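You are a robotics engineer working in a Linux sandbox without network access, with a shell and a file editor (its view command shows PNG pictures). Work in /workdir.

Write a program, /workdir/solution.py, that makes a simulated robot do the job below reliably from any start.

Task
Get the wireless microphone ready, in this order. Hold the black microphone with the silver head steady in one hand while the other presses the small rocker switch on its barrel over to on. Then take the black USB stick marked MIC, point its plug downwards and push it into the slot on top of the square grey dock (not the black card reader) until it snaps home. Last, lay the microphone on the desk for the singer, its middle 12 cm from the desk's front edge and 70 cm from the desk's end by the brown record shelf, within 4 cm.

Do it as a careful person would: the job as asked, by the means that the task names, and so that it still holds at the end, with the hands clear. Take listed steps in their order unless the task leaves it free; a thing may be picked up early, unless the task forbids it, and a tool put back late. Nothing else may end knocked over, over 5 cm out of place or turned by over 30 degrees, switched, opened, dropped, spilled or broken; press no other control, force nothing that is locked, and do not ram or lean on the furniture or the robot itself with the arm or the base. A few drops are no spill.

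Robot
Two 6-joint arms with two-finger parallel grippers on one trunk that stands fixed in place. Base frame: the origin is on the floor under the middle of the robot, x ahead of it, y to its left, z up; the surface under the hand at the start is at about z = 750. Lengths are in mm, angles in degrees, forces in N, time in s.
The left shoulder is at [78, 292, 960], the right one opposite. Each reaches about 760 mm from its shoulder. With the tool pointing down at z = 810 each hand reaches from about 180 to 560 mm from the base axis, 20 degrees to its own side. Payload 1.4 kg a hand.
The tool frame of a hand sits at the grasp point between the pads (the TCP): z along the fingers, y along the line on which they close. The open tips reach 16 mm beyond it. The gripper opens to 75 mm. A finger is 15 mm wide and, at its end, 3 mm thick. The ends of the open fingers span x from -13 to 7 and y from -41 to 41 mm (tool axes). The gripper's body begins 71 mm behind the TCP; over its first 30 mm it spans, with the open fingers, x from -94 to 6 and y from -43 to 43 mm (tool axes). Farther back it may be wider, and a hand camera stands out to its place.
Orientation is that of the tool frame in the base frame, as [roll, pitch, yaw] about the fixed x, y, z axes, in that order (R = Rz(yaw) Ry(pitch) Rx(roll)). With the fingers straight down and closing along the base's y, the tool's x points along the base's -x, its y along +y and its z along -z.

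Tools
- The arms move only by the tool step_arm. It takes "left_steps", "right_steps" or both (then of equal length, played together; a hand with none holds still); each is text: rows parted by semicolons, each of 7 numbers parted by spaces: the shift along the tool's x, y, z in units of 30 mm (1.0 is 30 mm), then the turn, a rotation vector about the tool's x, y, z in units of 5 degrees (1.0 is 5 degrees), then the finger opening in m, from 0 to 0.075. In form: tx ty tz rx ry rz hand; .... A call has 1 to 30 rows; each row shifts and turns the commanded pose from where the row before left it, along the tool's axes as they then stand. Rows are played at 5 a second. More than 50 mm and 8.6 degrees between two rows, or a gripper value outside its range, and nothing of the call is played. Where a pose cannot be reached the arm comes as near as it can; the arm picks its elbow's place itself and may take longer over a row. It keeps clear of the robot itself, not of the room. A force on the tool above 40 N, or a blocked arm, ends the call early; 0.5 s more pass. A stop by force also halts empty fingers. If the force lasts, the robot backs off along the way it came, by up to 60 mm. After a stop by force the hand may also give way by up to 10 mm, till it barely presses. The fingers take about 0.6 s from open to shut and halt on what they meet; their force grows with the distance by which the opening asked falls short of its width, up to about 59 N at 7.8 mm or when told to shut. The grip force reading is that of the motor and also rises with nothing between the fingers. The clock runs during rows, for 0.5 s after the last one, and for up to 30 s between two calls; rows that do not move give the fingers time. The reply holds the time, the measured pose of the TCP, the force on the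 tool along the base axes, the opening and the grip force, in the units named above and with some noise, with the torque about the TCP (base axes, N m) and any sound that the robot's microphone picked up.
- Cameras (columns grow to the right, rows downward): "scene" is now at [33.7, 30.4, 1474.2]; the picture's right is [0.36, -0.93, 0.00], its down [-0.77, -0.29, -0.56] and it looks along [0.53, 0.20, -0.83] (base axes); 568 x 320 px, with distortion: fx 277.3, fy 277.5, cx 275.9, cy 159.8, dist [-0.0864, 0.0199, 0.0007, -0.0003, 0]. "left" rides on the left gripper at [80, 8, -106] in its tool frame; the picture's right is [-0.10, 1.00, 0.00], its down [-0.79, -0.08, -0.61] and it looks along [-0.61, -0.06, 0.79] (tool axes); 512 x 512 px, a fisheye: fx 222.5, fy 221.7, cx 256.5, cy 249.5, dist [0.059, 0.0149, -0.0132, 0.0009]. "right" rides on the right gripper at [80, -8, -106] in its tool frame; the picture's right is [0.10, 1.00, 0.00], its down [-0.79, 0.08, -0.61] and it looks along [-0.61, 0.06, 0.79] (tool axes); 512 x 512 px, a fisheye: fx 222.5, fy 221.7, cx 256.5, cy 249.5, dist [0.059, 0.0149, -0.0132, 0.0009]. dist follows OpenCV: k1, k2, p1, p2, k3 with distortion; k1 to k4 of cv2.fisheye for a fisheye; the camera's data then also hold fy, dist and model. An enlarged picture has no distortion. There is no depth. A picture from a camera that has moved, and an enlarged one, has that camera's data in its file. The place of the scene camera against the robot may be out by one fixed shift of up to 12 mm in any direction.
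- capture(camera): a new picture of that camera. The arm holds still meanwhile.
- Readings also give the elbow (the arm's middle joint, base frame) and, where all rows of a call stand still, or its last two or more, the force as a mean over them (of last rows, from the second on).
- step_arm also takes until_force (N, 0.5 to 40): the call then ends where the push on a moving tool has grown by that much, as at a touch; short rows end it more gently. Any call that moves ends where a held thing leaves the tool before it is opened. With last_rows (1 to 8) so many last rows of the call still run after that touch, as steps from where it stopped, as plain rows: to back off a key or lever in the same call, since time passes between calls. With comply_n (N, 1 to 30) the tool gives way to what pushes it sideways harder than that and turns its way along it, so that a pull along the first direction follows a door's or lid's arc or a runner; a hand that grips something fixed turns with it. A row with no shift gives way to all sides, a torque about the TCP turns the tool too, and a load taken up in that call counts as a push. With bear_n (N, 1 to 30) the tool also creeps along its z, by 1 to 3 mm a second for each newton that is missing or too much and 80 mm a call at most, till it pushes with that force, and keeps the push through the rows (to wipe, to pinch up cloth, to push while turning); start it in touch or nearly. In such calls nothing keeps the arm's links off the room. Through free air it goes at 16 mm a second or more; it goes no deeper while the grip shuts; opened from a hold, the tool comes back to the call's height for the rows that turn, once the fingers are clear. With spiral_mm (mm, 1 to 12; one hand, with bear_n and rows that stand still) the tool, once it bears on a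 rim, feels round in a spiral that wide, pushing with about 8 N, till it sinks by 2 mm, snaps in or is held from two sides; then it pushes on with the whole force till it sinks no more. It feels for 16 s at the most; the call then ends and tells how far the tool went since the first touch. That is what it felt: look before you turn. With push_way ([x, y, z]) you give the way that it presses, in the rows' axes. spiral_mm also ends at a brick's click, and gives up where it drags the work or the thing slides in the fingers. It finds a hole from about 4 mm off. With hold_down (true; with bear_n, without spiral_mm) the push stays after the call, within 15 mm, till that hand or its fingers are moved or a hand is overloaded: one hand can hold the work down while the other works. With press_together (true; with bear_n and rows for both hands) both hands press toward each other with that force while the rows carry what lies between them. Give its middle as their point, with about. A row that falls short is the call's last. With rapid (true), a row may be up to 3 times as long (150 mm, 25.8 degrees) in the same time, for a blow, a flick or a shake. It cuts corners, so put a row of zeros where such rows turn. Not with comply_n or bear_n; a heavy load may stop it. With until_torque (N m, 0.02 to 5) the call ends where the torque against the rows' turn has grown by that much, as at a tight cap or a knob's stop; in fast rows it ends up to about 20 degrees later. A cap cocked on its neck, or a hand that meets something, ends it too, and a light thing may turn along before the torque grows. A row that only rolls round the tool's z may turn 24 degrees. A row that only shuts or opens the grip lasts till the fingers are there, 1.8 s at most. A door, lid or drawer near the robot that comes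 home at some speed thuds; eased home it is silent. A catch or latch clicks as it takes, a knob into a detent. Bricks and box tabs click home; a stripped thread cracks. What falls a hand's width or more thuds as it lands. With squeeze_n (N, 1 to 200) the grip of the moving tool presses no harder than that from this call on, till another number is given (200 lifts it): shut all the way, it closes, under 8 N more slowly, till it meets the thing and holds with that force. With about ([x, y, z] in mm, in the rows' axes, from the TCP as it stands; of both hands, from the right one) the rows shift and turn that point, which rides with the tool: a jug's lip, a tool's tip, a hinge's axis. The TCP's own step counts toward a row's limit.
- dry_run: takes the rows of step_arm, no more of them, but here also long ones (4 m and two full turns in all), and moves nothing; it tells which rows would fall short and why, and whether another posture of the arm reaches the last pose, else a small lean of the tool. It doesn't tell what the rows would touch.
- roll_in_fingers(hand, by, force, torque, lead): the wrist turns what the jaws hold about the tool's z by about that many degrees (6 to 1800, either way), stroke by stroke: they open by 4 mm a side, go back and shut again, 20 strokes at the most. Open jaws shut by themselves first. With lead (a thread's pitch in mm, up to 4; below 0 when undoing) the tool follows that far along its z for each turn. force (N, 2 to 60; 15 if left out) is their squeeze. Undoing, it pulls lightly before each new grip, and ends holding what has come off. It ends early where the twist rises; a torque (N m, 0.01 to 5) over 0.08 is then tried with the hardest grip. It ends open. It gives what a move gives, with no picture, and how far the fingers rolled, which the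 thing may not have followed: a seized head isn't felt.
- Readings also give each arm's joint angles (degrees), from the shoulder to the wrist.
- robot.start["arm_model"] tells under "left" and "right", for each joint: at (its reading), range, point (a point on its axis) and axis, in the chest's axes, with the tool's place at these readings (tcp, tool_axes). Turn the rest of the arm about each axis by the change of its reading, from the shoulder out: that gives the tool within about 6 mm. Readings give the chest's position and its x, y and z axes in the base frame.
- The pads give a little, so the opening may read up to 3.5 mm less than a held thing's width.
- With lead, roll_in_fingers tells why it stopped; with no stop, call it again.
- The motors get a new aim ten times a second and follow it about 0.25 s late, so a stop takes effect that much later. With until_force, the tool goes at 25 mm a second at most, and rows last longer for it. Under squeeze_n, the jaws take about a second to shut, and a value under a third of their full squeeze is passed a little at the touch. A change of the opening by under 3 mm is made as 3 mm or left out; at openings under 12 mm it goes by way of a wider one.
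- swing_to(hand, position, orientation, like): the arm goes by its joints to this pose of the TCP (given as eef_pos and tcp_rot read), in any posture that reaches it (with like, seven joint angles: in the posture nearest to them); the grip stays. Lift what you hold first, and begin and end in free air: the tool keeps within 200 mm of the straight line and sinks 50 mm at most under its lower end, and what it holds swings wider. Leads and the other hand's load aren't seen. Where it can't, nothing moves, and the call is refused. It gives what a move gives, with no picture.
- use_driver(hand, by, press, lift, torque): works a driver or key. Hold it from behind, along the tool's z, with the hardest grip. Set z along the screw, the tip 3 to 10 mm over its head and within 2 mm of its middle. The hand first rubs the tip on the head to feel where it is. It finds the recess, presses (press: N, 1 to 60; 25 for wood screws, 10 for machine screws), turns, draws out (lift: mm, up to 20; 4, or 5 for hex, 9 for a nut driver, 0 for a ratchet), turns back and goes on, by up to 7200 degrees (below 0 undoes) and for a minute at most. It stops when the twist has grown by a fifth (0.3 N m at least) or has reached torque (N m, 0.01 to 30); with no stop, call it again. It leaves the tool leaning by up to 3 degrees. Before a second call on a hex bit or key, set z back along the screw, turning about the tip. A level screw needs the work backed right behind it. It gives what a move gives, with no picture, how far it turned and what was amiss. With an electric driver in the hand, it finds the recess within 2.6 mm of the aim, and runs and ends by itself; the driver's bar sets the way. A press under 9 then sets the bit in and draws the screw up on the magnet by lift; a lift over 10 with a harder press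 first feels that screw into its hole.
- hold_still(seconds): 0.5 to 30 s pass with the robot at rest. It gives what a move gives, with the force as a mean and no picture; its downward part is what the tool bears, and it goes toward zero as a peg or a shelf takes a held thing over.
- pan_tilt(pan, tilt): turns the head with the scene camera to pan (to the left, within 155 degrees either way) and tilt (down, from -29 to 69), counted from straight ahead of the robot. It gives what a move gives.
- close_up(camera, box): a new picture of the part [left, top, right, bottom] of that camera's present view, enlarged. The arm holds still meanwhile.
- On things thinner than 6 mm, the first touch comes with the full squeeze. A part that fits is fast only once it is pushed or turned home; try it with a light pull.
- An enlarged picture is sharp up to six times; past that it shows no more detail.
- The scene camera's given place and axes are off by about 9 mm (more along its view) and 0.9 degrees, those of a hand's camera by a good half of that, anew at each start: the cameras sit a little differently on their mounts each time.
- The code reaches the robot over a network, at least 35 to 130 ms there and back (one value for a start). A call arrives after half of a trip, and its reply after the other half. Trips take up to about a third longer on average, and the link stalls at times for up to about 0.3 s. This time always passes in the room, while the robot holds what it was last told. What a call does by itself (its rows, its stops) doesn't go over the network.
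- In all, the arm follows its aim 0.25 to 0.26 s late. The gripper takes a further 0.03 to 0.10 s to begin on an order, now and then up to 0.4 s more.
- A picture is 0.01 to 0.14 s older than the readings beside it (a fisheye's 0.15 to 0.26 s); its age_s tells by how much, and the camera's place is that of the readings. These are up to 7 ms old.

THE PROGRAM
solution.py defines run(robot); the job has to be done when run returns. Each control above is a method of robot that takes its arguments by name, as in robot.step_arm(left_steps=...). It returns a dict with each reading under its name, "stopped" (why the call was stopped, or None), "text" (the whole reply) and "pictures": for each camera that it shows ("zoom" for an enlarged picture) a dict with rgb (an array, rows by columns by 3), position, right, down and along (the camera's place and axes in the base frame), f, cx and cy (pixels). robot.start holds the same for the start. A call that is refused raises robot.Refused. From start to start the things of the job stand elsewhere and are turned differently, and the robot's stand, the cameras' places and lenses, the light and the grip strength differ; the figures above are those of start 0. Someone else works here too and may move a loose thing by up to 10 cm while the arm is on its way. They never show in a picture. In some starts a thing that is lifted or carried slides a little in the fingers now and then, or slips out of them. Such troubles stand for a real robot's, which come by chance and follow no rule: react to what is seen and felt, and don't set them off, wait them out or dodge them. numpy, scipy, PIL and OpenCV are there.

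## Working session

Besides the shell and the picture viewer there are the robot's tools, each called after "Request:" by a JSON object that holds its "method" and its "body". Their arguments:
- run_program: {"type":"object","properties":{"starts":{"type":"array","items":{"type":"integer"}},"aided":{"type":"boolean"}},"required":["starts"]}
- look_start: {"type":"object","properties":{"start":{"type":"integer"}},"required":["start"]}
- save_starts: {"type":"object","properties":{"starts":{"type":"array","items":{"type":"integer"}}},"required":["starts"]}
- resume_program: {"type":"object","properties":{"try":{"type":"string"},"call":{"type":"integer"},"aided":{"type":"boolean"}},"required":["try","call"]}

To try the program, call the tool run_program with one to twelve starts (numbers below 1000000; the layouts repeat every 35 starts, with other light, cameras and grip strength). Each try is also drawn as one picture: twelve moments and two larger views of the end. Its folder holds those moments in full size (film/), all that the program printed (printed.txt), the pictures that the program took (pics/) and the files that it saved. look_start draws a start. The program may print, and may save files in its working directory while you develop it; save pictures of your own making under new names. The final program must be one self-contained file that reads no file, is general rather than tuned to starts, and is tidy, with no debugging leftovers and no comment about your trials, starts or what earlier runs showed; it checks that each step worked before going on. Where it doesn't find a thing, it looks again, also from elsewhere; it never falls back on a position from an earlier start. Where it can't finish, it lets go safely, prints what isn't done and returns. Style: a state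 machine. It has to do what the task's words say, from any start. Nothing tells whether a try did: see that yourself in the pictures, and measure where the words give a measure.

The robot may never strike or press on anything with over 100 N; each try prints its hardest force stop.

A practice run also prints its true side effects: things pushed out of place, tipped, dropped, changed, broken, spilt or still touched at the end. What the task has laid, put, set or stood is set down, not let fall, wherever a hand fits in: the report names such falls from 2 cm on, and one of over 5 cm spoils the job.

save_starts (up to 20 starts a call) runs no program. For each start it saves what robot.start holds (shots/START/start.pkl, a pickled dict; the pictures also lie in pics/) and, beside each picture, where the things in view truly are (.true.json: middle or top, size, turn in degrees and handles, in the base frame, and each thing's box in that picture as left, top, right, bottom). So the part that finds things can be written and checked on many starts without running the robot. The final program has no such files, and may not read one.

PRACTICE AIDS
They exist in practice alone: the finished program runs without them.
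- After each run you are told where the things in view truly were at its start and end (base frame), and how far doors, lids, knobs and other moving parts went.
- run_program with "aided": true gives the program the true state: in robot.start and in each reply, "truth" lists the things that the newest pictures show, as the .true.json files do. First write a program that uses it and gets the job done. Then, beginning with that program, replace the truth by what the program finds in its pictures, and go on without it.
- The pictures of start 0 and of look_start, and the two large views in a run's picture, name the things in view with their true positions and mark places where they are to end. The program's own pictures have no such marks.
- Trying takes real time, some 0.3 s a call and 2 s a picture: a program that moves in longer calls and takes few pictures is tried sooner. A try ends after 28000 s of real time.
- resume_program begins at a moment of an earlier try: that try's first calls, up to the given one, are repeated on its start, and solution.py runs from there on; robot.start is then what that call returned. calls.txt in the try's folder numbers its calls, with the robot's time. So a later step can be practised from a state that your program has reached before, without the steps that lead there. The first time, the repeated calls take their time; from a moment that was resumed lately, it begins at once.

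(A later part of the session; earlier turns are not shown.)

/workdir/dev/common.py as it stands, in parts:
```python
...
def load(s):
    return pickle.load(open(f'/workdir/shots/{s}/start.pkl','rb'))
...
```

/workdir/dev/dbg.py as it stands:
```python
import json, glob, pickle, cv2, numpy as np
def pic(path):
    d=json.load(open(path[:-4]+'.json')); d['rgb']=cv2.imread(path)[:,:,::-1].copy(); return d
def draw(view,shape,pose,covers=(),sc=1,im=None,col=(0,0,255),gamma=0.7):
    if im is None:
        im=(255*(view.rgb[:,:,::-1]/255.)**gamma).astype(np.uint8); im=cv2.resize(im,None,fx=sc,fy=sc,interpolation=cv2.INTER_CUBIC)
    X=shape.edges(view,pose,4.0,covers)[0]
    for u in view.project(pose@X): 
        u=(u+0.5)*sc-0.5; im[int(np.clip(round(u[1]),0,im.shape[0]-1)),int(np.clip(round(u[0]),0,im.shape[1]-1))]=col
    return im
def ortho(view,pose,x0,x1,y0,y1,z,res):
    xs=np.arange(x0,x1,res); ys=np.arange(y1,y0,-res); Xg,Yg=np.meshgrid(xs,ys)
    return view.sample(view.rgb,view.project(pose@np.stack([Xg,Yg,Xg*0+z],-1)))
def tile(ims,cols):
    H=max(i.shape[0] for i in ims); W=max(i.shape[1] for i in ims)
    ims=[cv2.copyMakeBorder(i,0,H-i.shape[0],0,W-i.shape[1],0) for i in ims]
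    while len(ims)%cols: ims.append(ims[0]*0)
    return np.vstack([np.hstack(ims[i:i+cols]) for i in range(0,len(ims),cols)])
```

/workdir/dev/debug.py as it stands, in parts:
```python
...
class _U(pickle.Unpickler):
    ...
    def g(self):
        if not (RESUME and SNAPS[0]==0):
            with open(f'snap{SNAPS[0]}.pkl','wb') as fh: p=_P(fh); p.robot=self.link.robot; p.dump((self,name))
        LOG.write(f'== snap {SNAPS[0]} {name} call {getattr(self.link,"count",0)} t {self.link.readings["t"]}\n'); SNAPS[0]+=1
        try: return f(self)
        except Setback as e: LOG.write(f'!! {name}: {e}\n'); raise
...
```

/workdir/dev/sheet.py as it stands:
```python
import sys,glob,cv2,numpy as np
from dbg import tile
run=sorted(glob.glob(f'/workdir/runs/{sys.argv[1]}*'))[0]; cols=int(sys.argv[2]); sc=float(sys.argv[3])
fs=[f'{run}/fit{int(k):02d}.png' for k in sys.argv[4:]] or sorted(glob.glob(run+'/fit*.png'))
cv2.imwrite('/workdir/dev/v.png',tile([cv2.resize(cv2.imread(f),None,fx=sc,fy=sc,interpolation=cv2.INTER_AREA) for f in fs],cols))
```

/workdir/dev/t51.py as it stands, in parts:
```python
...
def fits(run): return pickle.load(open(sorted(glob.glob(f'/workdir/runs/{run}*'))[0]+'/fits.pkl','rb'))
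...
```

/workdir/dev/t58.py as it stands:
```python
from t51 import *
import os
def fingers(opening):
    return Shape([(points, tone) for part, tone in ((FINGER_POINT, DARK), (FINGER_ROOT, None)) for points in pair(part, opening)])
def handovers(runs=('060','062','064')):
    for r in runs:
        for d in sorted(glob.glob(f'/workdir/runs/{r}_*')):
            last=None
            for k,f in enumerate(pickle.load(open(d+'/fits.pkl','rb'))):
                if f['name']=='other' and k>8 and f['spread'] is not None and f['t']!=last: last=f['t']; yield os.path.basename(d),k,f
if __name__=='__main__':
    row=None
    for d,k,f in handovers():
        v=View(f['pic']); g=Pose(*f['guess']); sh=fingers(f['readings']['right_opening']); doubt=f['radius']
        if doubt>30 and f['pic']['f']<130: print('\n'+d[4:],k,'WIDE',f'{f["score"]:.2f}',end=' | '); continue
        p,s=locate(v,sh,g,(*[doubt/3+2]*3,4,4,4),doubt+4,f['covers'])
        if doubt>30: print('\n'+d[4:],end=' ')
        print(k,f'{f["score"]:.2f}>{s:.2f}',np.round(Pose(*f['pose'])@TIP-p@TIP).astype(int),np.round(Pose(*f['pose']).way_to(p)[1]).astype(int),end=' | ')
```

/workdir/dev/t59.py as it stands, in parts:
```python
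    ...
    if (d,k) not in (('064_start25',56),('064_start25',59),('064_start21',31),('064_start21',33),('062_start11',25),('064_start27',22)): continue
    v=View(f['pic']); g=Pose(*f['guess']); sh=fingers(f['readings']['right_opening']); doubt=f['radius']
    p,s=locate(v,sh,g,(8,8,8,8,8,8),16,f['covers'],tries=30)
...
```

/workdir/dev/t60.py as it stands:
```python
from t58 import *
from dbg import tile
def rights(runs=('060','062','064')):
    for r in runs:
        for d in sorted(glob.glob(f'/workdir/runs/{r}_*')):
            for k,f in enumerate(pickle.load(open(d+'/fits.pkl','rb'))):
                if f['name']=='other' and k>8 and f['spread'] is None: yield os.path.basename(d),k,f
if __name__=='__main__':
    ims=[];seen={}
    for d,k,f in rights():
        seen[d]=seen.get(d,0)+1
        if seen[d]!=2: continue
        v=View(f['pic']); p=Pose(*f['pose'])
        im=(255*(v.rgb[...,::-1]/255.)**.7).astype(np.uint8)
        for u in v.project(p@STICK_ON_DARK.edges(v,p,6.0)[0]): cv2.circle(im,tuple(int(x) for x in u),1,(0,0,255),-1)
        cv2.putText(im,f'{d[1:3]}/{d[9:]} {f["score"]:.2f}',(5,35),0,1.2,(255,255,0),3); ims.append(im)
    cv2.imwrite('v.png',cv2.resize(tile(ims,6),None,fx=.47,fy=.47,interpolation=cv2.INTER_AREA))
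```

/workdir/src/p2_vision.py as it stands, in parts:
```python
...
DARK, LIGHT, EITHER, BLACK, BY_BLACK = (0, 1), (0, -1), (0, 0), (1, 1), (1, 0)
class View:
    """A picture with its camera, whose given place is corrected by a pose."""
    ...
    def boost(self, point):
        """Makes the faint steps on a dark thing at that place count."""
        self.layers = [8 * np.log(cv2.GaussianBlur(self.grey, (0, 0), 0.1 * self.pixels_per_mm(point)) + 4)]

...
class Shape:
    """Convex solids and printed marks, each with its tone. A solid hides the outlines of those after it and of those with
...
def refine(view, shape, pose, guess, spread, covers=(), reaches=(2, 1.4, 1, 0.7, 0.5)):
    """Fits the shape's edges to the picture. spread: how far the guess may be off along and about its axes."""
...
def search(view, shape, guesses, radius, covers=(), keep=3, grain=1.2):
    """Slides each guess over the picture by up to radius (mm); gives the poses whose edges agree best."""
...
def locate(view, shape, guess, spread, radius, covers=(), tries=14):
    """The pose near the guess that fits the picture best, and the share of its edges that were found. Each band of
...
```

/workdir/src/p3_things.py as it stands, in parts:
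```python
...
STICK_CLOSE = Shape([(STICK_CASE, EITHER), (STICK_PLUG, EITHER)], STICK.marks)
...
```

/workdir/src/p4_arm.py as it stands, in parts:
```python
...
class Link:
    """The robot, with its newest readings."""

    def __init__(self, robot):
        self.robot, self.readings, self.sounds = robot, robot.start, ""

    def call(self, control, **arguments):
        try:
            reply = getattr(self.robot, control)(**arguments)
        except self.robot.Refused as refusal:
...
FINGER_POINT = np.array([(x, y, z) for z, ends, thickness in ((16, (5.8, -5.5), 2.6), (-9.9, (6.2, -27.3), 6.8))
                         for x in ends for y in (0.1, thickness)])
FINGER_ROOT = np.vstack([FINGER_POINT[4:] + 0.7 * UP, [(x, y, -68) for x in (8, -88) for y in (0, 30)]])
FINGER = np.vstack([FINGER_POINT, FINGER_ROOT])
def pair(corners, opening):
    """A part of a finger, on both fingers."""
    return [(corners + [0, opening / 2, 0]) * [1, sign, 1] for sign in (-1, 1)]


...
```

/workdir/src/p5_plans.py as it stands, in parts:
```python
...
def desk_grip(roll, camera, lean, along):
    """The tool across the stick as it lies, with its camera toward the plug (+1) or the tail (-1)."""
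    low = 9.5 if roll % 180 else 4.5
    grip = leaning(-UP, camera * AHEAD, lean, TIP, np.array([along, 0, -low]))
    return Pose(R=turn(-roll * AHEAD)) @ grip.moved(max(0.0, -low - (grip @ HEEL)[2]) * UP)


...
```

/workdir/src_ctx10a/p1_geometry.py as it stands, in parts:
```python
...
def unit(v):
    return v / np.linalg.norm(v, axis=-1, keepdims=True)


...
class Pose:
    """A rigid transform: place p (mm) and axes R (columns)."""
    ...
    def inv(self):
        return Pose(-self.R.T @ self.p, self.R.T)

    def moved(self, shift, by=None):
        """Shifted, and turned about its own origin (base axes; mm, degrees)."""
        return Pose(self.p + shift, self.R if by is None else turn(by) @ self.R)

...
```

View /workdir/dev/v.png

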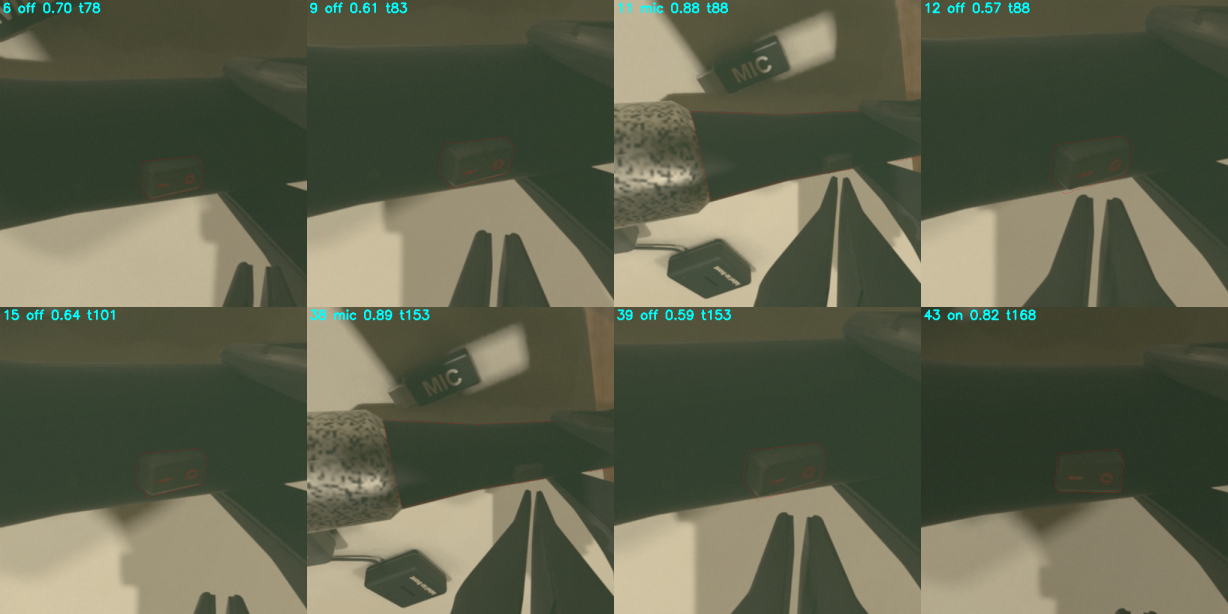

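```bash
cd /workdir && cat > dev/presses.py <<'EOF'
import sys,glob,re
for run in sys.argv[1:]:
  for R in sorted(glob.glob(f'/workdir/runs/{run}*')):
    try: text=open(R+'/log.txt').read()
    except: continue
    for block in text.split('== snap')[1:]:
        if block.split()[1]!='press_switch': continue
        offs=re.findall(r'fit \d+ off (\S+) (\[.*?\])',block); p=re.search(r'# pressed (\(.*?\))',block); tip=re.search(r'# tip (.*)',block)
        ons=re.findall(r'fit \d+ on (\S+)',block)
        print(R.split('/')[-1].replace('_start','/'),' '.join(re.sub(r'\s+',' ',a+b) for a,b in offs[:2]),'tip',tip and re.sub(r'\s+',' ',tip[1]),p and p[1],'click' if 'click' in block else '-',offs[-1][0] if offs else '',ons[-1] if ons else '')
EOF
python3 dev/presses.py 060 062 064 066
```

```text
060/11 0.75[-1.2 -1.1 -1.8] 0.72[-0.7 -1.4 -0.9] tip [-1. 0.4 5.5] (1.6, 1.3) click 0.57 0.87
060/12 0.70[-1.3 -1.4 -1.5] 0.52[-1. -1.4 -1.3] tip [-0.1 1.1 5.1] (2.5, 2.4) - 0.72 0.45
060/12 0.70[-1.4 -1.3 -1.6] 0.60[-1. -1.1 -1.5] tip [-2.9 -2.1 5.9] (2.5, 2.4) - 0.73 0.40
060/12 0.69[ 0. -1.7 -0.3] 0.51[ 0.2 -2.1 0. ] tip [ 2.7 -0. 6.6] (2.0, 1.9) click 0.47 0.81
060/3 0.84[ 0.3 -0.6 -0.3] 0.89[ 0.1 -0.5 -0.4] tip [0.3 0.1 5.4] (1.6, 1.3) click 0.64 0.88
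060/4 0.77[-0.5 -1. -1.6] 0.71[ 0. -0.9 -0.7] tip [-0.3 -0.8 5.7] (2.5, 2.4) click 0.71 0.87
060/6 0.87[-0.1 -0.6 -0.9] 0.89[-0.1 -0.2 -0.8] tip [ 0.1 -0.3 4. ] (1.2, 0.7) click 0.58 0.87
060/7 0.78[-0.6 -0.9 -1.2] 0.65[-0.2 -0.9 -0.9] tip [0.6 0.2 5.4] (2.5, 2.4) - 0.85 0.51
060/7 0.85[-0. -0.9 -1.1] 0.88[-0. -0.9 -0.8] tip [-1.5 -2.1 3.5] (2.5, 2.4) - 0.90 0.52
060/7 0.86[ 0. -1.4 -1.3] 0.88[-0.1 -1. -1.2] tip [ 2.6 -0.1 4.8] (1.6, 1.3) click 0.60 0.88
060/8 0.90[-0.6 -0.1 -1.2] 0.95[-0.3 -0.2 -0.8] tip [-0.4 -0.2 5. ] (2.5, 2.4) - 0.88 0.58
060/8 0.72[ 0.8 -0.7 0.6] 0.95[ 0.2 -0.3 0.3] tip [-2. -2. 4.7] (1.6, 1.3) click 0.59 0.79
060/9 0.74[-1.7 -0.3 -1.3] 0.68[-1.6 -0.8 -1.2] tip [0.1 1.1 5.6] (2.5, 2.4) - 0.78 0.49
060/9 0.76[-0.7 -0.6 -0.6] 0.75[-0.8 -0.7 -0.9] tip [-2.4 -1.9 7. ] (2.0, 1.9) click 0.51 0.86
062/11 0.74[ 0.9 -1.3 0.5] 0.71[ 0.7 -1.6 0.4] tip [-0.9 0.5 4.5] (2.0, 1.9) click 0.55 0.84
062/14 0.71[-1.3 -1.9 -1.9] 0.70[-0.7 -1.7 -1.4] tip [-0. -0.9 6.1] (2.5, 2.4) - 0.72 0.50
062/14 0.65[-0.7 -1.8 -1.2] 0.59[ 0.1 -1.6 -0.4] tip [-2.8 -2.4 3.9] (1.2, 0.7) click 0.61 0.83
062/15 0.83[-2. -1.3 -1.8] 0.68[-1.7 -1.4 -1.7] tip [0.3 0.5 7.4] (2.5, 2.4) - 0.72 0.50
062/15 0.75[-1.6 -1.6 -1.4] 0.72[-1. -1.5 -1.2] tip [-2.3 -1.7 7.5] (2.5, 2.4) - 0.66 0.51
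062/15 0.79[-1.7 -1.5 -1.7] 0.75[-1.6 -1.5 -1.7] tip [1.7 0.6 6.4] (2.0, 1.9) click 0.50 0.81
062/16 0.75[-0.9 -0.8 -1.9] 0.68[-0.3 -0.9 -1.3] tip [0. 0.4 6.5] (1.6, 1.3) click 0.44 0.83
062/18 0.88[-0.2 -0.9 -0.9] 0.84[-0.1 -0.9 -0.6] tip [0. 0.6 7.9] (2.0, 1.9) click 0.63 0.91
062/19 0.77[-1. -0.7 -1.5] 0.88[-0.2 -1.4 -0.9] tip [ 0.3 -0.2 3.8] (1.6, 1.3) click 0.55 0.88
062/20 0.60[ 1.2 -2.3 1.1] 0.58[-0.6 -1.4 -0.7] tip [-0.5 0.5 5.3] (1.6, 1.3) click 0.63 0.47
062/20 0.60[ 1.2 -1.8 1. ] 0.52[-0.4 -1.5 -0.4] tip [-1.4 -1.4 6. ] (2.5, 2.4) click 0.56 0.74
062/6 0.83[-0.1 -0.4 -0.6] 0.92[-0.2 -0.2 -0.5] tip [-0.2 -1. 5.2] (0.7, 0.2) click 0.58 0.86
064/21 0.68[-1. -1.6 -1.2] 0.68[-0.4 -1.4 -0.6] tip [ 0.2 -0.7 6.8] (2.5, 2.4) - 0.76 0.48
064/21 0.70[-0.5 -1. -0.8] 0.64[-0.1 -0.9 -0.4] tip [-2.6 -3.1 4.1] (1.6, 1.3) click 0.53 0.84
064/22 0.92[-0.5 -0.4 -0.5] 0.90[-0.4 -0.1 -0.3] tip [-0.3 -0.1 6.8] (1.6, 1.3) click 0.58 0.90
064/23 0.83[ 0.5 -0.4 0.4] 0.82[ 0.3 -0.3 -0.1] tip [0.2 0.2 5.7] (1.6, 1.3) click 0.62 0.98
064/24 0.69[-1.7 -1.7 -2.1] 0.66[-0.8 -1.5 -1.4] tip [0.2 0.6 7.1] (1.6, 1.3) click 0.51 0.82
064/25 0.83[-0.7 -0.4 -1.2] 0.76[-0.4 -0.5 -1.1] tip [-0.5 0.1 6.4] (2.0, 1.9) click 0.63 0.81
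064/26 0.86[-0.6 -0.8 -0.6] 0.79[-0.3 -0.9 -0.4] tip [-0.4 0. 3.7] (2.5, 2.4) - 0.86 0.42
064/26 0.85[-2. -0.8 -1.7] 0.90[-0.9 -1. -1.1] tip [-2.2 -2.1 4.9] (2.5, 2.4) - 0.91 0.56
064/26 0.93[-1.5 -0.7 -1.2] 0.92[-0.7 -0.8 -1.2] tip [2.7 0. 4.6] (1.2, 0.7) click 0.63 0.92
064/27 0.84[-0.1 -0.1 -0.8] 0.97[-0.1 -0.1 -0.8] tip [-0.4 -0.1 7.4] (1.2, 0.7) click 0.60 0.91
066/21 0.61[-1. -2.1 -1.1] 0.57[ 0. -2.2 -0.3] tip [-0.4 -0.2 6. ] (2.5, 2.4) - 0.64 0.52
066/21 0.61[-1. -2. -1.1] 0.59[-0.1 -2. -0.3] tip [-2. -2. 7.5] (2.5, 2.4) - 0.65 0.52
066/21 0.60[ 1.7 -2.2 1.2] 0.62[-0. -2.1 -0.3] tip [1.8 0.3 7.8] (2.0, 1.9) click 0.67 0.50
066/21 0.60[-1. -2.1 -1. ] 0.59[-0.1 -2. -0.5] tip [-1.5 2.8 3.7] (2.0, 1.9) click 0.50 0.82
066/22 0.76[ 1. -0.8 0.8] 0.83[-0.5 0.5 -0.5] tip [ 1.5 -3.5 6.9] (1.6, 1.3) click 0.87 0.94
066/25 0.84[-0.8 -0.5 -1. ] 0.76[-0.5 -0.4 -1.1] tip [-0.2 0.8 6.7] (2.5, 2.4) - 0.86 0.63
066/25 0.89[ 0.3 -1.7 -0.6] 0.85[ 0.4 -1.9 -0.7] tip [-1.9 -3. 5.4] (2.5, 2.4) - 0.85 0.68
066/25 0.84[ 0.6 -4. -1.2] 0.86[ 0.9 -3.6 -0.9] tip [1.1 0.9 7.1] (2.0, 1.9) click 0.53 0.74
066/28 0.77[-0.7 -1. -1.5] 0.77[-0.1 -1.1 -1. ] tip [-0.5 0.4 7.2] (2.0, 1.9) click 0.78 0.55
066/28 0.78[-0.4 -1.3 -1.4] 0.70[ 0.1 -1.5 -1. ] tip [-2.3 -2.4 7.1] (1.6, 1.3) click 0.55 0.88
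066/29 0.87[ 0.1 -0.5 -0.8] 0.94[ 0.1 -0.3 -0.8] tip [0.4 0.5 5.4] (1.6, 1.3) click 0.59 0.89
066/30 0.91[-1. -0.4 -1.5] 0.58[-0.6 -0.9 -0.9] tip [-0.4 -0.8 3.6] (0.7, 0.2) click 0.64 0.90
066/31 0.73[-0.3 -0.8 -1. ] 0.84[-0.1 -0.5 -1. ] tip [-0.4 -0. 6.4] (1.6, 1.3) click 0.59 0.86
```

```bash
cd /workdir && sed -n '/snap 12 hand/,/snap 13 /p' runs/066_start21/log.txt | grep -E "fit|#|T |!!" | cut -c1-150; sed -n '/snap 16 hand/,/snap 17 /p' runs/066_start21/log.txt | grep -E "fit|#|T |!!" | cut -c1-150; python3 dev/sheet.py 066_start21 4 0.6 47 48 49 51 52 54 56 61 62 64 65 67
```

```text
   fit 46 stick 0.96 [ 0.1 -0.1 -1.9] [ 0.5  0.4 -0. ]
# travel left 0 1 [21, 26]
   T receiver [383, 58, 793] yaw -43.0 tilt 66
   fit 47 stick 0.97 [-0.1  1.  -0.6] [ 0.2 -0.2 -0. ]
# travel right -6 3 [172, 19]
   fit 48 other 0.92 [-1.7 38.9  8.2] [-5.3 -0.8 -1.6]
   fit 49 stick 0.69 [ 9.1  9.4 12.1] [-2.8  0.5  0.6]
# guide [-1.6 38.9  8.2] [-5.3 -0.8 -1.7]
   fit 50 other 0.39 [2.6 2.3 0.8] [-0.6  0.6 -0.1]
   fit 51 other 0.51 [0.8 4.3 2. ] [-6.6 -1.6 -4.6]
   fit 52 stick 0.73 [12.7  4.5  5.8] [-0.6  0.9 -0.2]
# guide [-1.6 38.9  8.2] [-5.3 -0.8 -1.7]
   fit 53 other 0.53 [ 0.8 -0.2  0.2] [ 0.2  0.4 -0. ]
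   fit 54 other 0.39 [ 0.3 -7.8 -0.1] [ 0.4 -0.3 -0.3]
   fit 55 stick 0.64 [5.3 3.7 9.7] [-0.6  1.4 -0.4]
   fit 56 stick 0.73 [10.  13.6  5. ] [-0.2  3.2 -3.1]
# guide [-1.6 38.9  8.2] [-5.3 -0.8 -1.7]
!! hand_over: the right hand has missed the MIC stick
   fit 59 stick 0.97 [ 0.1  0.  -2. ] [ 0.4  0.3 -0.1]
# travel left 0 1 [22, 26]
   T receiver [382, 56, 794] yaw -43.0 tilt 66
   fit 60 stick 0.97 [-0.2  0.8 -0.2] [ 0.2 -0.2 -0. ]
# travel right -6 3 [175, 19]
   fit 61 other 0.26 [-21.6  -4.1  -0.1] [ 0.2 -2.9  0. ]
   fit 62 stick 0.96 [ 0.3  0.9 -3. ] [-1.  -1.1 -0.4]
# guide [ 0.2 -1.1  2.8] [0.4 0.8 0.1]
   fit 63 other 0.54 [-1.2  5.3 -0.1] [-0.8 -0.8 -1.1]
   fit 64 other 0.65 [-9.8 24.8  4.6] [-10.4  -4.    0.1]
   fit 65 stick 0.98 [ 0.5 -0.9  0.6] [-0.5 -0.3 -0.1]
# guide [-0.2 -0.4  2.1] [0.7 1.  0.2]
   fit 66 other 0.58 [-0.4 -0.1 -0.1] [ 0.2 -0.5 -0.6]
   fit 67 other 0.47 [0.8 4.3 1. ] [-2.9 -1.  -2.2]
   fit 68 stick 0.97 [ 0.  -0.8 -0.4] [-0.1  0.2  0.1]
# guide [-0.3  0.4  2.4] [0.8 0.9 0.1]
# travel left 0 17 [37, 160]
```

View /workdir/dev/v.png

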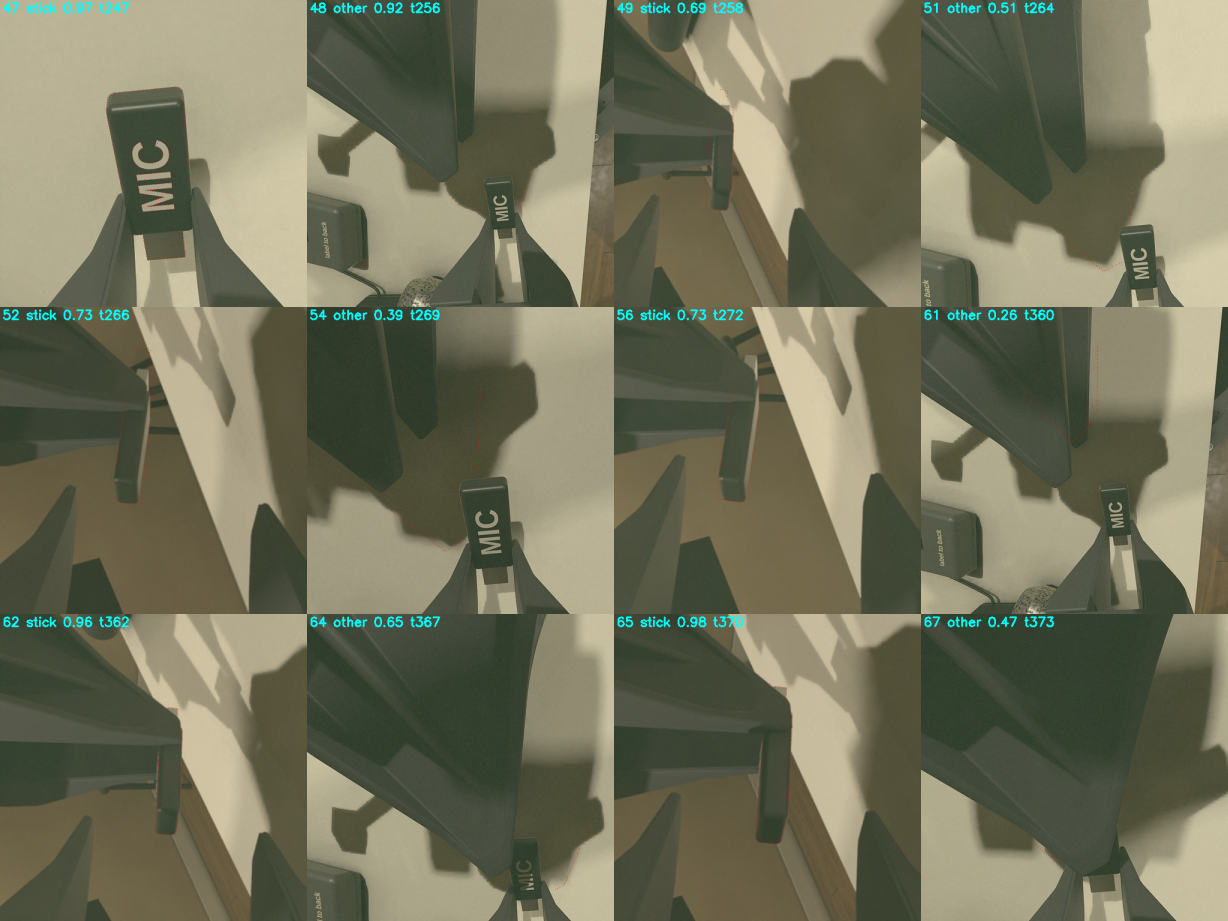

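```bash
cd /workdir && cat src/p2*; cat dev/t51.py; cat dev/lib.py
```

```text
# ---------------------------------------------------------------- fitting shapes to pictures

# How a part stands out from its surround, as (layer of the view, sense).
DARK, LIGHT, EITHER, BLACK, BY_BLACK = (0, 1), (0, -1), (0, 0), (1, 1), (1, 0)


class View:
    """A picture with its camera, whose given place is corrected by a pose."""

    def __init__(self, picture, correction=Pose()):
        self.rgb = picture["rgb"]
        self.eye = correction @ picture["position"]
        self.axes = np.array([picture["right"], picture["down"], picture["along"]], float) @ correction.R.T
        self.focal = np.array([picture["f"], picture.get("fy", picture["f"])])
        self.centre = np.array([picture["cx"], picture["cy"]])
        self.model, self.dist = picture.get("model"), picture.get("dist")
        self.grey = self.rgb.astype(np.float32).mean(axis=2)
        self.level = cv2.GaussianBlur(np.sqrt(self.grey + 4), (0, 0), 0.8)
        self.layers = self.level, self.unshadowed()

    def unshadowed(self):
        """A layer in which only black things are dark: shadows keep the desk's warm hue."""
        hue = cv2.GaussianBlur(np.log((self.rgb[..., 0] + np.float32(3)) / (self.rgb[..., 2] + np.float32(3))), (0, 0), 1.5)
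        dim, lit = np.percentile(self.level, [30, 85])
        unclipped = self.rgb.max(axis=2) <= max(245, np.percentile(self.rgb.max(axis=2), 20))
        desk = np.median(hue[unclipped & (self.level >= np.percentile(self.level[unclipped], 85))])
        warm = 2 + 3 * (hue - desk) / np.clip(desk - np.percentile(hue[self.level <= dim], 15), 0.12, 0.3)
        warm = cv2.erode(warm, cv2.getStructuringElement(cv2.MORPH_ELLIPSE, (5, 5)))
        return 1.5 * cv2.GaussianBlur(np.clip(np.maximum(warm, 3 * self.level / lit - 1.9), 0, 1), (0, 0), 0.6)

    def boost(self, point):
        """Makes the faint steps on a dark thing at that place count."""
        self.layers = [8 * np.log(cv2.GaussianBlur(self.grey, (0, 0), 0.1 * self.pixels_per_mm(point)) + 4)]

    def project(self, points):
        q = (np.asarray(points, float) - self.eye) @ self.axes.T
        r = np.maximum(np.hypot(q[..., 0], q[..., 1]), 1e-9)
        if self.model == "fisheye":
            t = np.arctan2(r, q[..., 2])
            bent = t * np.polyval([*self.dist[::-1], 1], t * t)
        else:
            bent = r / np.maximum(q[..., 2], 1e-3)
            if self.model:
                bent = bent * np.polyval([self.dist[1], self.dist[0], 1], bent * bent)
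        return q[..., :2] * (bent / r)[..., None] * self.focal + self.centre

    def ray(self, uv):
        """The line of sight through a pixel of an enlarged picture."""
        return unit(np.append((uv - self.centre) / self.focal, 1.0) @ self.axes)

    def at_height(self, point, height):
        """Where the line of sight through a point meets that height."""
        return self.eye + (point - self.eye) * (height - self.eye[2]) / (point[2] - self.eye[2])

    def sample(self, image, uv):
        uv = np.asarray(uv, np.float32)
        flat = uv.reshape(-1, uv.shape[-2], 2)
        out = cv2.remap(image, flat[..., 0], flat[..., 1], cv2.INTER_LINEAR, borderMode=cv2.BORDER_REPLICATE)
        return out.reshape(uv.shape[:-1] + image.shape[2:])

    def shows(self, uv, margin=2):
        size = np.array(self.grey.shape[::-1])
        return np.all((uv >= margin) & (uv <= size - 1 - margin), axis=-1)

    def pixels_per_mm(self, point):
        return self.focal[0] / max((point - self.eye) @ self.axes[2], 30.0)


def rounded_box(low, high, radius=0.0):
    """Points whose hull is a box with rounded edges."""
    low, high = np.array(low, float), np.array(high, float)
    a, b = np.meshgrid(np.radians(np.linspace(0, 90, 5)), np.radians(np.linspace(0, 90, 5)))
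    octant = np.stack([np.cos(a) * np.cos(b), np.sin(a) * np.cos(b), np.sin(b)], -1).reshape(-1, 3)
    signs = np.array([[x, y, z] for x in (-1, 1) for y in (-1, 1) for z in (-1, 1)])
    reach = (high - low) / 2 - radius + radius * octant
    return np.unique(((low + high) / 2 + signs[:, None] * reach).reshape(-1, 3), axis=0)


def inside(uv, polygon, margin=0.0):
    """Which pixels lie in a convex polygon that has been widened by the margin."""
    side = unit(np.roll(polygon, -1, 0) - polygon)
    gap = uv[:, None] - polygon
    return np.all(gap[..., 0] * side[:, 1] - gap[..., 1] * side[:, 0] < margin, axis=1)


def hull(view, points):
    uv = view.project(points)
    order = cv2.convexHull(uv.astype(np.float32), returnPoints=False)[:, 0]
    return order, uv[order]


def trace(points, uv, spacing):
    """Even samples along a closed line, with their outward normals in the picture."""
    points, uv = np.vstack([points, points[:1]]), np.vstack([uv, uv[:1]])
    step = np.diff(uv, axis=0)
    length = np.hypot(*step.T) + 1e-9
    run = np.concatenate([[0], np.cumsum(length)])
    at = np.arange(spacing / 2, run[-1], spacing)
    k = np.searchsorted(run, at) - 1
    part = ((at - run[k]) / length[k])[:, None]
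    sense = np.sign(np.sum(uv[:-1, 0] * uv[1:, 1] - uv[1:, 0] * uv[:-1, 1]))
    normal = sense * step[k, ::-1] * [1, -1] / length[k, None]
    return points[k] * (1 - part) + points[k + 1] * part, normal


class Shape:
    """Convex solids and printed marks, each with its tone. A solid hides the outlines of those after it and of those with
    its own tone; one without a tone hides all."""

    def __init__(self, solids, marks=()):
        self.solids, self.marks = solids, marks

    def edges(self, view, pose, spacing, covers=()):
        hulls = [hull(view, pose @ points) for points, _ in self.solids]
        found = []
        for i, ((points, tone), (order, uv)) in enumerate(zip(self.solids, hulls)):
            if tone is None:
                continue
            X, normal = trace(points[order], uv, spacing)
            at = view.project(pose @ X)
            free = np.ones(len(X), bool)
            for j, (_, other) in enumerate(hulls):
                if j < i or j > i and self.solids[j][1] in (None, tone):
                    free &= ~inside(at, other, 1.0)
            found.append((X[free], normal[free], np.tile(tone, (free.sum(), 1))))
        for line, outward, tone in self.marks:
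            X, normal = trace(line, view.project(pose @ line), spacing)
            free = np.sum(unit(pose.inv() @ view.eye - X) * outward(X), axis=1) > 0.15
            found.append((X[free], normal[free], np.tile(tone, (free.sum(), 1))))
        X, normal, tone = (np.concatenate(column) for column in zip(*found))
        at = view.project(pose @ X)
        free = np.ones(len(X), bool)
        for cover in covers:
            free &= ~inside(at, hull(view, cover)[1], 4.0)
        return X[free], normal[free], tone[free]


def rises(view, uv, normal, tone, steps, span):
    """How much the picture changes in the expected sense over a span of steps along the samples' normals."""
    across, layer, sense = uv[:, None] + steps[:, None] * normal[:, None], tone[:, :1], tone[:, 1:]
    profile = np.choose(layer, [view.sample(image, across) for image in view.layers])
    change = profile[:, span:] - profile[:, :-span]
    return np.where(sense, change * sense, np.abs(change))


def nearest_edges(view, uv, normal, tone, reach):
    """For each sample: how far along its normal the best edge lies, and how strong that is."""
    s = np.arange(-reach - 1.5, reach + 1.6, 0.5)
    slope = rises(view, uv, normal, tone, s, 4) / 2
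    s, left, mid, right = s[3:-3], slope[:, :-2], slope[:, 1:-1], slope[:, 2:]
    merit = np.sqrt(np.maximum(mid, 0)) * np.exp(-0.5 * (s / reach) ** 2) * ((mid >= left) & (mid > right))
    rows, k = np.arange(len(uv)), merit.argmax(axis=1)
    left, mid, right = left[rows, k], mid[rows, k], right[rows, k]
    fine = 0.25 * (left - right) / np.minimum(left - 2 * mid + right, -1e-6)
    return s[k] + np.clip(fine, -0.5, 0.5), np.where(merit[rows, k] > 0, mid, 0)


def refine(view, shape, pose, guess, spread, covers=(), reaches=(2, 1.4, 1, 0.7, 0.5)):
    """Fits the shape's edges to the picture. spread: how far the guess may be off along and about its axes."""
    prior = np.kron(np.eye(2), guess.R.T) / np.array(spread, float)[:, None]
    for reach in np.maximum(2, np.array(reaches) * view.pixels_per_mm(pose.p)):
        X, normal, tone = shape.edges(view, pose, 4.0, covers)
        uv = view.project(pose @ X)
        X, uv, normal, tone = (column[view.shows(uv)] for column in (X, uv, normal, tone))
        if len(X) < 12:
            return pose, 0.0
        gap, strength = nearest_edges(view, uv, normal, tone, reach)
        slope = np.column_stack([
            np.sum((view.project(pose.moved(d[:3], d[3:]) @ X) - uv) * normal, axis=1) / 0.01
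            for d in 0.01 * np.eye(6)])
        trust = np.clip(strength / 0.4, 0, 1)
        off, step = np.concatenate(guess.way_to(pose)), np.zeros(6)
        for width in (reach, reach / 2, reach / 3, reach / 4):
            weight = trust / (1 + ((gap - slope @ step) / width) ** 2) ** 2 / max(4.0, reach ** 2)
            system = slope.T @ (slope * weight[:, None]) + prior.T @ prior
            step = np.linalg.solve(system, slope.T @ (gap * weight) - prior.T @ prior @ off)
        pose = pose.moved(step[:3], step[3:])
    change = rises(view, view.project(pose @ X), normal, tone, np.array([-reach, reach]), 1)
    return pose, float(np.mean(np.tanh(change / 0.6)))


def search(view, shape, guesses, radius, covers=(), keep=3, grain=1.2):
    """Slides each guess over the picture by up to radius (mm); gives the poses whose edges agree best."""
    density = view.pixels_per_mm(np.mean([guess.p for guess in guesses], axis=0))
    scale = min(1.0, 1 / (grain * density))
    r = int(radius * density * scale) + 1
    fields = []
    for image in view.layers:
        small = cv2.GaussianBlur(cv2.resize(image, None, fx=scale, fy=scale, interpolation=cv2.INTER_AREA), (0, 0), 1)
        slopes = np.gradient(small)
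        fields.append([np.pad(slope / (np.hypot(*slopes) + 0.25), 2 * r) for slope in slopes])
    found = []
    for guess in guesses:
        X, normal, tone = shape.edges(view, guess, 2.5 / scale, covers)
        corners = np.rint((view.project(guess @ X) + 0.5) * scale - 0.5).astype(int) + r
        total = np.zeros((2 * r + 1, 2 * r + 1), np.float32)
        for (u, v), (nu, nv), (layer, sense) in zip(corners, normal.astype(np.float32), tone.tolist()):
            down, right = fields[layer]
            if 0 <= u < right.shape[1] - 2 * r and 0 <= v < right.shape[0] - 2 * r:
                window = np.s_[v:v + 2 * r + 1, u:u + 2 * r + 1]
                agree = nu * right[window] + nv * down[window]
                total += agree * sense if sense else np.abs(agree)
        v, u = np.unravel_index(total.argmax(), total.shape)
        sight = view.ray(view.project(guess.p) + (np.array([u, v]) - r) / scale)
        place = view.eye + sight * np.linalg.norm(guess.p - view.eye)
        found.append((total.max() / max(len(X), 1), Pose(place, guess.R)))
    return [pose for _, pose in sorted(found, key=lambda item: -item[0])[:keep]]


def locate(view, shape, guess, spread, radius, covers=(), tries=14):
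    """The pose near the guess that fits the picture best, and the share of its edges that were found. Each band of
    distances from the camera gets its own try."""
    dice = np.random.default_rng(0)
    best, score = guess, -1.0
    for share in (1.0, 0.4, 0.15):
        centre, reach = best, radius * share
        for band in np.linspace(-reach, reach, tries * max(2, int(reach / 6))).reshape(-1, tries):
            turns = dice.uniform(-1.7, 1.7, (tries, 3)) * spread[3:] * share @ guess.R.T
            guesses = [centre.moved(depth * unit(centre.p - view.eye), by) for depth, by in zip(band, turns)]
            start, = search(view, shape, guesses, reach + 2, covers, keep=1, grain=max(0.7, reach / 40))
            pose, fit = refine(view, shape, start, guess, spread, covers)
            if fit > score:
                best, score = pose, fit
    return best, score


def recognise(view, shape, guesses, spread, radius):
    """The same from many guesses at a thing on the desk, whose height is known."""
    starts = search(view, shape, guesses, radius)
    fits = [locate(view, shape, Pose(view.at_height(start.p, guesses[0].p[2]), start.R), spread, radius / 3, tries=6)
            for start in starts]
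    return max(fits, key=lambda fit: fit[1])
from lib import *
import pickle,sys
def fits(run): return pickle.load(open(sorted(glob.glob(f'/workdir/runs/{run}*'))[0]+'/fits.pkl','rb'))
if __name__=='__main__':
    F=fits('062_start11')
    for k in (29,30,33,35):
        f=F[k]; v=View(f['pic']); pose=Pose(*f['pose']); out=[]
        dice=np.random.default_rng(1)
        for i in range(40):
            g=pose.moved(dice.normal(0,2)*unit(pose.p-v.eye),dice.normal(0,2,3))
            p,s=refine(v,DOCK_CLOSE,g,g,[8]*6,f['covers'])
            out.append((s,pose.way_to(p)))
        out.sort(key=lambda x:-x[0])
        print(k,f['score'],[(round(s,2),pose.R.T@w[0],pose.R.T@w[1]) for s,w in out[:2]])
import glob,sys
for _f in sorted(glob.glob('/workdir/src/p*.py')): exec(compile(open(_f).read(),_f,'exec'))
np.set_printoptions(precision=1,suppress=True,linewidth=200)
```

```bash
cd /workdir/dev && cat > t62.py <<'EOF'
from t51 import *
import os
for run in sys.argv[1:]:
  for R in sorted(glob.glob(f'/workdir/runs/{run}*')):
    F=pickle.load(open(R+'/fits.pkl','rb')); out=[]
    for k,f in enumerate(F):
        if f['name']!='other' or f['radius'] not in (31,14): continue
        v=View(f['pic']); g=Pose(*f['guess']); o=f['readings']['right_opening']; s=f'{k}:'
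        for tone in (DARK,BLACK):
            shape=Shape([(points,t) for part,t in ((FINGER_POINT,tone),(FINGER_ROOT,None)) for points in pair(part,o)])
            p,sc=(Pose(*f['pose']),f['score']) if tone==DARK else locate(v,shape,g,f['spread'],f['radius'],f['covers'])
            _,dk=refine(v,Shape([(points,t) for part,t in ((FINGER_POINT,DARK),(FINGER_ROOT,None)) for points in pair(part,o)]),p,p,f['spread'],f['covers'],reaches=(0.7,0.5))
            s+=f" {sc:.2f}{np.round(p.p-g.p).astype(int).tolist()}".replace(', ',',')+(f'd{dk:.2f}' if tone==BLACK else '')
        out.append(s)
    if out: print(os.path.basename(R).replace('_start','/'),' | '.join(out),flush=True)
EOF
export OMP_NUM_THREADS=1 OPENBLAS_NUM_THREADS=1; (python3 t62.py 066 064 > /tmp/a.txt &  python3 t62.py 062 > /tmp/b.txt; wait); cat /tmp/a.txt /tmp/b.txt
```

```text
066/21 48: 0.92[-2,39,8] 0.96[-2,4,6]d0.78 | 50: 0.39[3,2,1] -0.00[0,0,0]d0.24 | 61: 0.26[-22,-4,0] 0.96[-2,4,6]d0.77 | 63: 0.54[-1,5,0] 0.98[-2,3,1]d0.62
066/22 31: 1.00[-2,-8,0] 0.94[-2,-9,-2]d0.99 | 33: 0.90[-1,2,1] 0.96[-1,2,0]d0.90
066/25 43: 0.42[5,10,-4] 0.48[11,-7,-4]d0.34 | 45: 1.00[0,5,0] 0.56[0,3,1]d0.98
066/28 32: 0.98[-10,-1,10] 0.71[-11,-2,17]d0.76 | 34: 0.83[0,-1,-1] 0.81[-1,-1,1]d0.72
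066/29 23: 0.98[5,3,20] 0.21[8,0,2]d0.29 | 25: 1.00[-2,0,1] 0.72[-3,0,3]d0.99
066/30 23: 1.00[4,-6,12] 0.74[3,-6,14]d0.98 | 25: 1.00[-3,2,1] 0.58[-3,1,2]d1.00
066/31 21: 0.89[-2,-9,-19] 0.75[2,-10,-3]d0.63 | 23: 0.92[1,-1,2] 0.51[0,-2,0]d0.93
064/21 29: 0.77[-2,4,7] 0.96[-2,3,5]d0.75
064/23 22: 0.96[2,-24,8] 0.97[3,-27,4]d0.96
064/24 22: 0.78[-7,1,3] 0.00[0,0,0]d-0.31
064/25 28: 0.45[8,-2,3] 0.47[7,-2,3]d0.46 | 32: 0.43[8,-2,4] 0.41[6,-2,6]d0.41 | 38: 0.57[7,-2,1] 0.43[6,-1,3]d0.53 | 48: 0.39[9,-2,2] 0.53[8,-3,3]d0.41 | 54: 0.76[3,11,1] 0.60[3,10,2]d0.69
064/26 38: 0.89[-6,0,7] 0.16[-6,1,-1]d0.69
064/27 20: 0.75[4,-13,5] 0.86[4,-14,3]d0.75
062/11 20: 0.73[-9,0,12] 0.27[-10,-1,-2]d0.52
062/14 31: 1.00[-16,4,6] 0.82[-17,3,9]d0.98
062/16 22: 0.98[-7,-3,0] 0.66[-9,-5,6]d0.99
062/18 23: 1.00[3,-4,-5] 0.83[2,-6,4]d0.84
062/19 20: 1.00[-10,0,6] 0.96[-11,-4,2]d0.99
062/20 31: 0.91[-4,-16,15] 0.80[-4,-17,13]d0.91
062/6 20: 0.88[-4,-1,4] 0.81[-4,-2,3]d0.90
```

```bash
cd /workdir/dev && cat t61.py | head -40
```

```text
from t60 import *
import sys,multiprocessing as mp
cv2.setNumThreads(1)
G=desk_grip(0,-1,5,4)
def one(a):
    d,k,f=a
    v=View(f['pic']); g=Pose(*f['guess'])
    if MODE&1: v.boost(g.p)
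    tones=(EITHER,EITHER) if MODE&2 else (EITHER,LIGHT)
    sh=Shape([(STICK_CASE,tones[0]),(STICK_PLUG,tones[1])])
    # the near finger hides; the far one does not
    eye=G.inv()@(g.inv()@v.eye); fing=[G@p for p in pair(FINGER,18)]
    covers=[]
    near=[fing[int(eye[1]>0)]] if abs(eye[1])>40 else []
    sh=Shape(sh.solids+[(p,None) for p in near])
    p,s=locate(v,sh,g,(8,8,8,4,4,4),25,covers,tries=20)
    im=(255*(v.rgb[...,::-1]/255.)**.7).astype(np.uint8)
    for u in v.project(p@sh.edges(v,p,6.0)[0]): cv2.circle(im,tuple(int(x) for x in u),1,(0,0,255),-1)
    cv2.putText(im,f'{d[1:3]}/{d[9:]} {s:.2f}',(5,35),0,1.2,(255,255,0),3)
    cv2.putText(im,f'{np.round(g.R.T@(p.p-g.p)).astype(int)}',(5,75),0,1.2,(255,255,0),3)
    return im
MODE=int(sys.argv[1]); seen={}; jobs=[]
for d,k,f in rights():
    seen[d]=seen.get(d,0)+1
    if seen[d]==int(sys.argv[2]): jobs.append((d,k,f))
ims=mp.Pool(2).map(one,jobs[:18] if len(jobs)<=19 else jobs[-18:])
cv2.imwrite('v.png',cv2.resize(tile(ims,6),None,fx=.47,fy=.47,interpolation=cv2.INTER_AREA))
```

```bash
cd /workdir/dev && cat > t63.py <<'EOF'
from t60 import *
import sys,multiprocessing as mp
cv2.setNumThreads(1)
G=desk_grip(0,-1,5,4)
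def one(a):
    d,k,f=a
    v=View(f['pic']); g=Pose(*f['guess']); v.boost(g.p)
    eye=G.inv()@(g.inv()@v.eye); fing=[G@p for p in pair(FINGER,18)]
    near=[fing[int(eye[1]>0)]] if abs(eye[1])>40 else []
    sh=Shape(STICK_CLOSE.solids+[(p,None) for p in near])
    p,s=locate(v,sh,g,(8,8,8,4,4,4),25,f['covers'],tries=20)
    dice=np.random.default_rng(k); out=[]
    for i in range(5):
        h=p.moved(unit(dice.normal(size=3))*dice.uniform(10,28),dice.normal(0,2,3))
        q,t=locate(v,sh,h,(10,10,10,4,4,4),31,f['covers'])
        e=q.p-p.p; l=unit(p.p-v.eye); out.append(f'{t:.2f}/{np.linalg.norm(e-l*(e@l)):.0f}/{e@l:.0f}')
    return f'{d} {k} {s:.2f} '+' '.join(out)
seen={}; jobs=[]
for d,k,f in rights():
    seen[d]=seen.get(d,0)+1
    if seen[d]==1: jobs.append((d,k,f))
print('\n'.join(mp.Pool(2).map(one,jobs)))
EOF
cat t60.py; export OMP_NUM_THREADS=1 OPENBLAS_NUM_THREADS=1; time python3 t63.py
```

```text
from t58 import *
from dbg import tile
def rights(runs=('060','062','064')):
    for r in runs:
        for d in sorted(glob.glob(f'/workdir/runs/{r}_*')):
            for k,f in enumerate(pickle.load(open(d+'/fits.pkl','rb'))):
                if f['name']=='other' and k>8 and f['spread'] is None: yield os.path.basename(d),k,f
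if __name__=='__main__':
    ims=[];seen={}
    for d,k,f in rights():
        seen[d]=seen.get(d,0)+1
        if seen[d]!=2: continue
        v=View(f['pic']); p=Pose(*f['pose'])
        im=(255*(v.rgb[...,::-1]/255.)**.7).astype(np.uint8)
        for u in v.project(p@STICK_ON_DARK.edges(v,p,6.0)[0]): cv2.circle(im,tuple(int(x) for x in u),1,(0,0,255),-1)
        cv2.putText(im,f'{d[1:3]}/{d[9:]} {f["score"]:.2f}',(5,35),0,1.2,(255,255,0),3); ims.append(im)
    cv2.imwrite('v.png',cv2.resize(tile(ims,6),None,fx=.47,fy=.47,interpolation=cv2.INTER_AREA))
060_start11 30 0.94 0.93/2/15 0.94/0/4 0.94/0/2 0.93/0/-2 0.94/0/-1
060_start12 43 0.93 0.93/0/1 0.93/0/-1 0.93/0/-0 0.91/0/-3 0.94/0/-0
060_start3 23 0.96 0.95/0/1 0.94/0/2 0.95/0/0 0.96/0/-1 0.95/0/3
060_start7 41 0.95 0.97/1/8 0.96/0/0 0.93/0/2 0.95/0/-1 0.95/0/-1
060_start8 32 0.95 0.94/0/1 0.94/0/2 0.94/0/2 0.92/2/13 0.94/0/1
060_start9 38 0.96 0.97/0/1 0.97/0/-2 0.98/0/4 0.97/0/-4 0.97/0/-1
062_start11 21 0.94 0.93/0/1 0.93/0/0 0.77/25/10 0.94/0/-0 0.92/0/1
062_start14 32 0.94 0.93/1/1 0.96/0/1 0.95/0/-1 0.96/0/0 0.96/0/-1
062_start16 23 0.97 0.97/0/-0 0.97/0/1 0.98/0/0 0.97/0/0 0.97/0/1
062_start18 24 0.97 0.97/0/1 0.96/0/-0 0.96/0/1 0.95/0/-4 0.97/0/0
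062_start19 21 0.95 0.97/2/16 0.93/0/1 0.95/0/-0 0.94/0/-2 0.95/0/-0
062_start20 32 0.86 0.85/0/0 0.89/0/1 0.86/0/-1 0.82/2/-11 0.86/1/5
062_start6 21 0.95 0.91/0/4 0.95/0/3 0.95/0/-1 0.94/0/-8 0.94/0/1
064_start21 30 0.95 0.95/1/-1 0.95/0/-0 0.95/0/0 0.95/1/4 0.96/1/-1
064_start23 23 0.96 0.95/0/-0 0.96/0/-1 0.95/0/0 0.90/1/-8 0.92/2/13
064_start24 23 0.95 0.94/0/0 0.93/0/1 0.95/0/0 0.94/0/0 0.93/0/1
064_start25 39 0.75 0.92/24/6 0.78/8/4 0.77/7/4 0.94/24/3 0.77/6/-7
064_start26 39 0.95 0.94/0/1 0.95/0/0 0.95/0/0 0.94/0/0 0.95/0/-0
064_start27 21 0.93 0.93/0/2 0.93/0/2 0.93/0/1 0.94/0/-1 0.94/0/2
real	0m22.494s
user	0m40.205s
sys	0m1.919s
```

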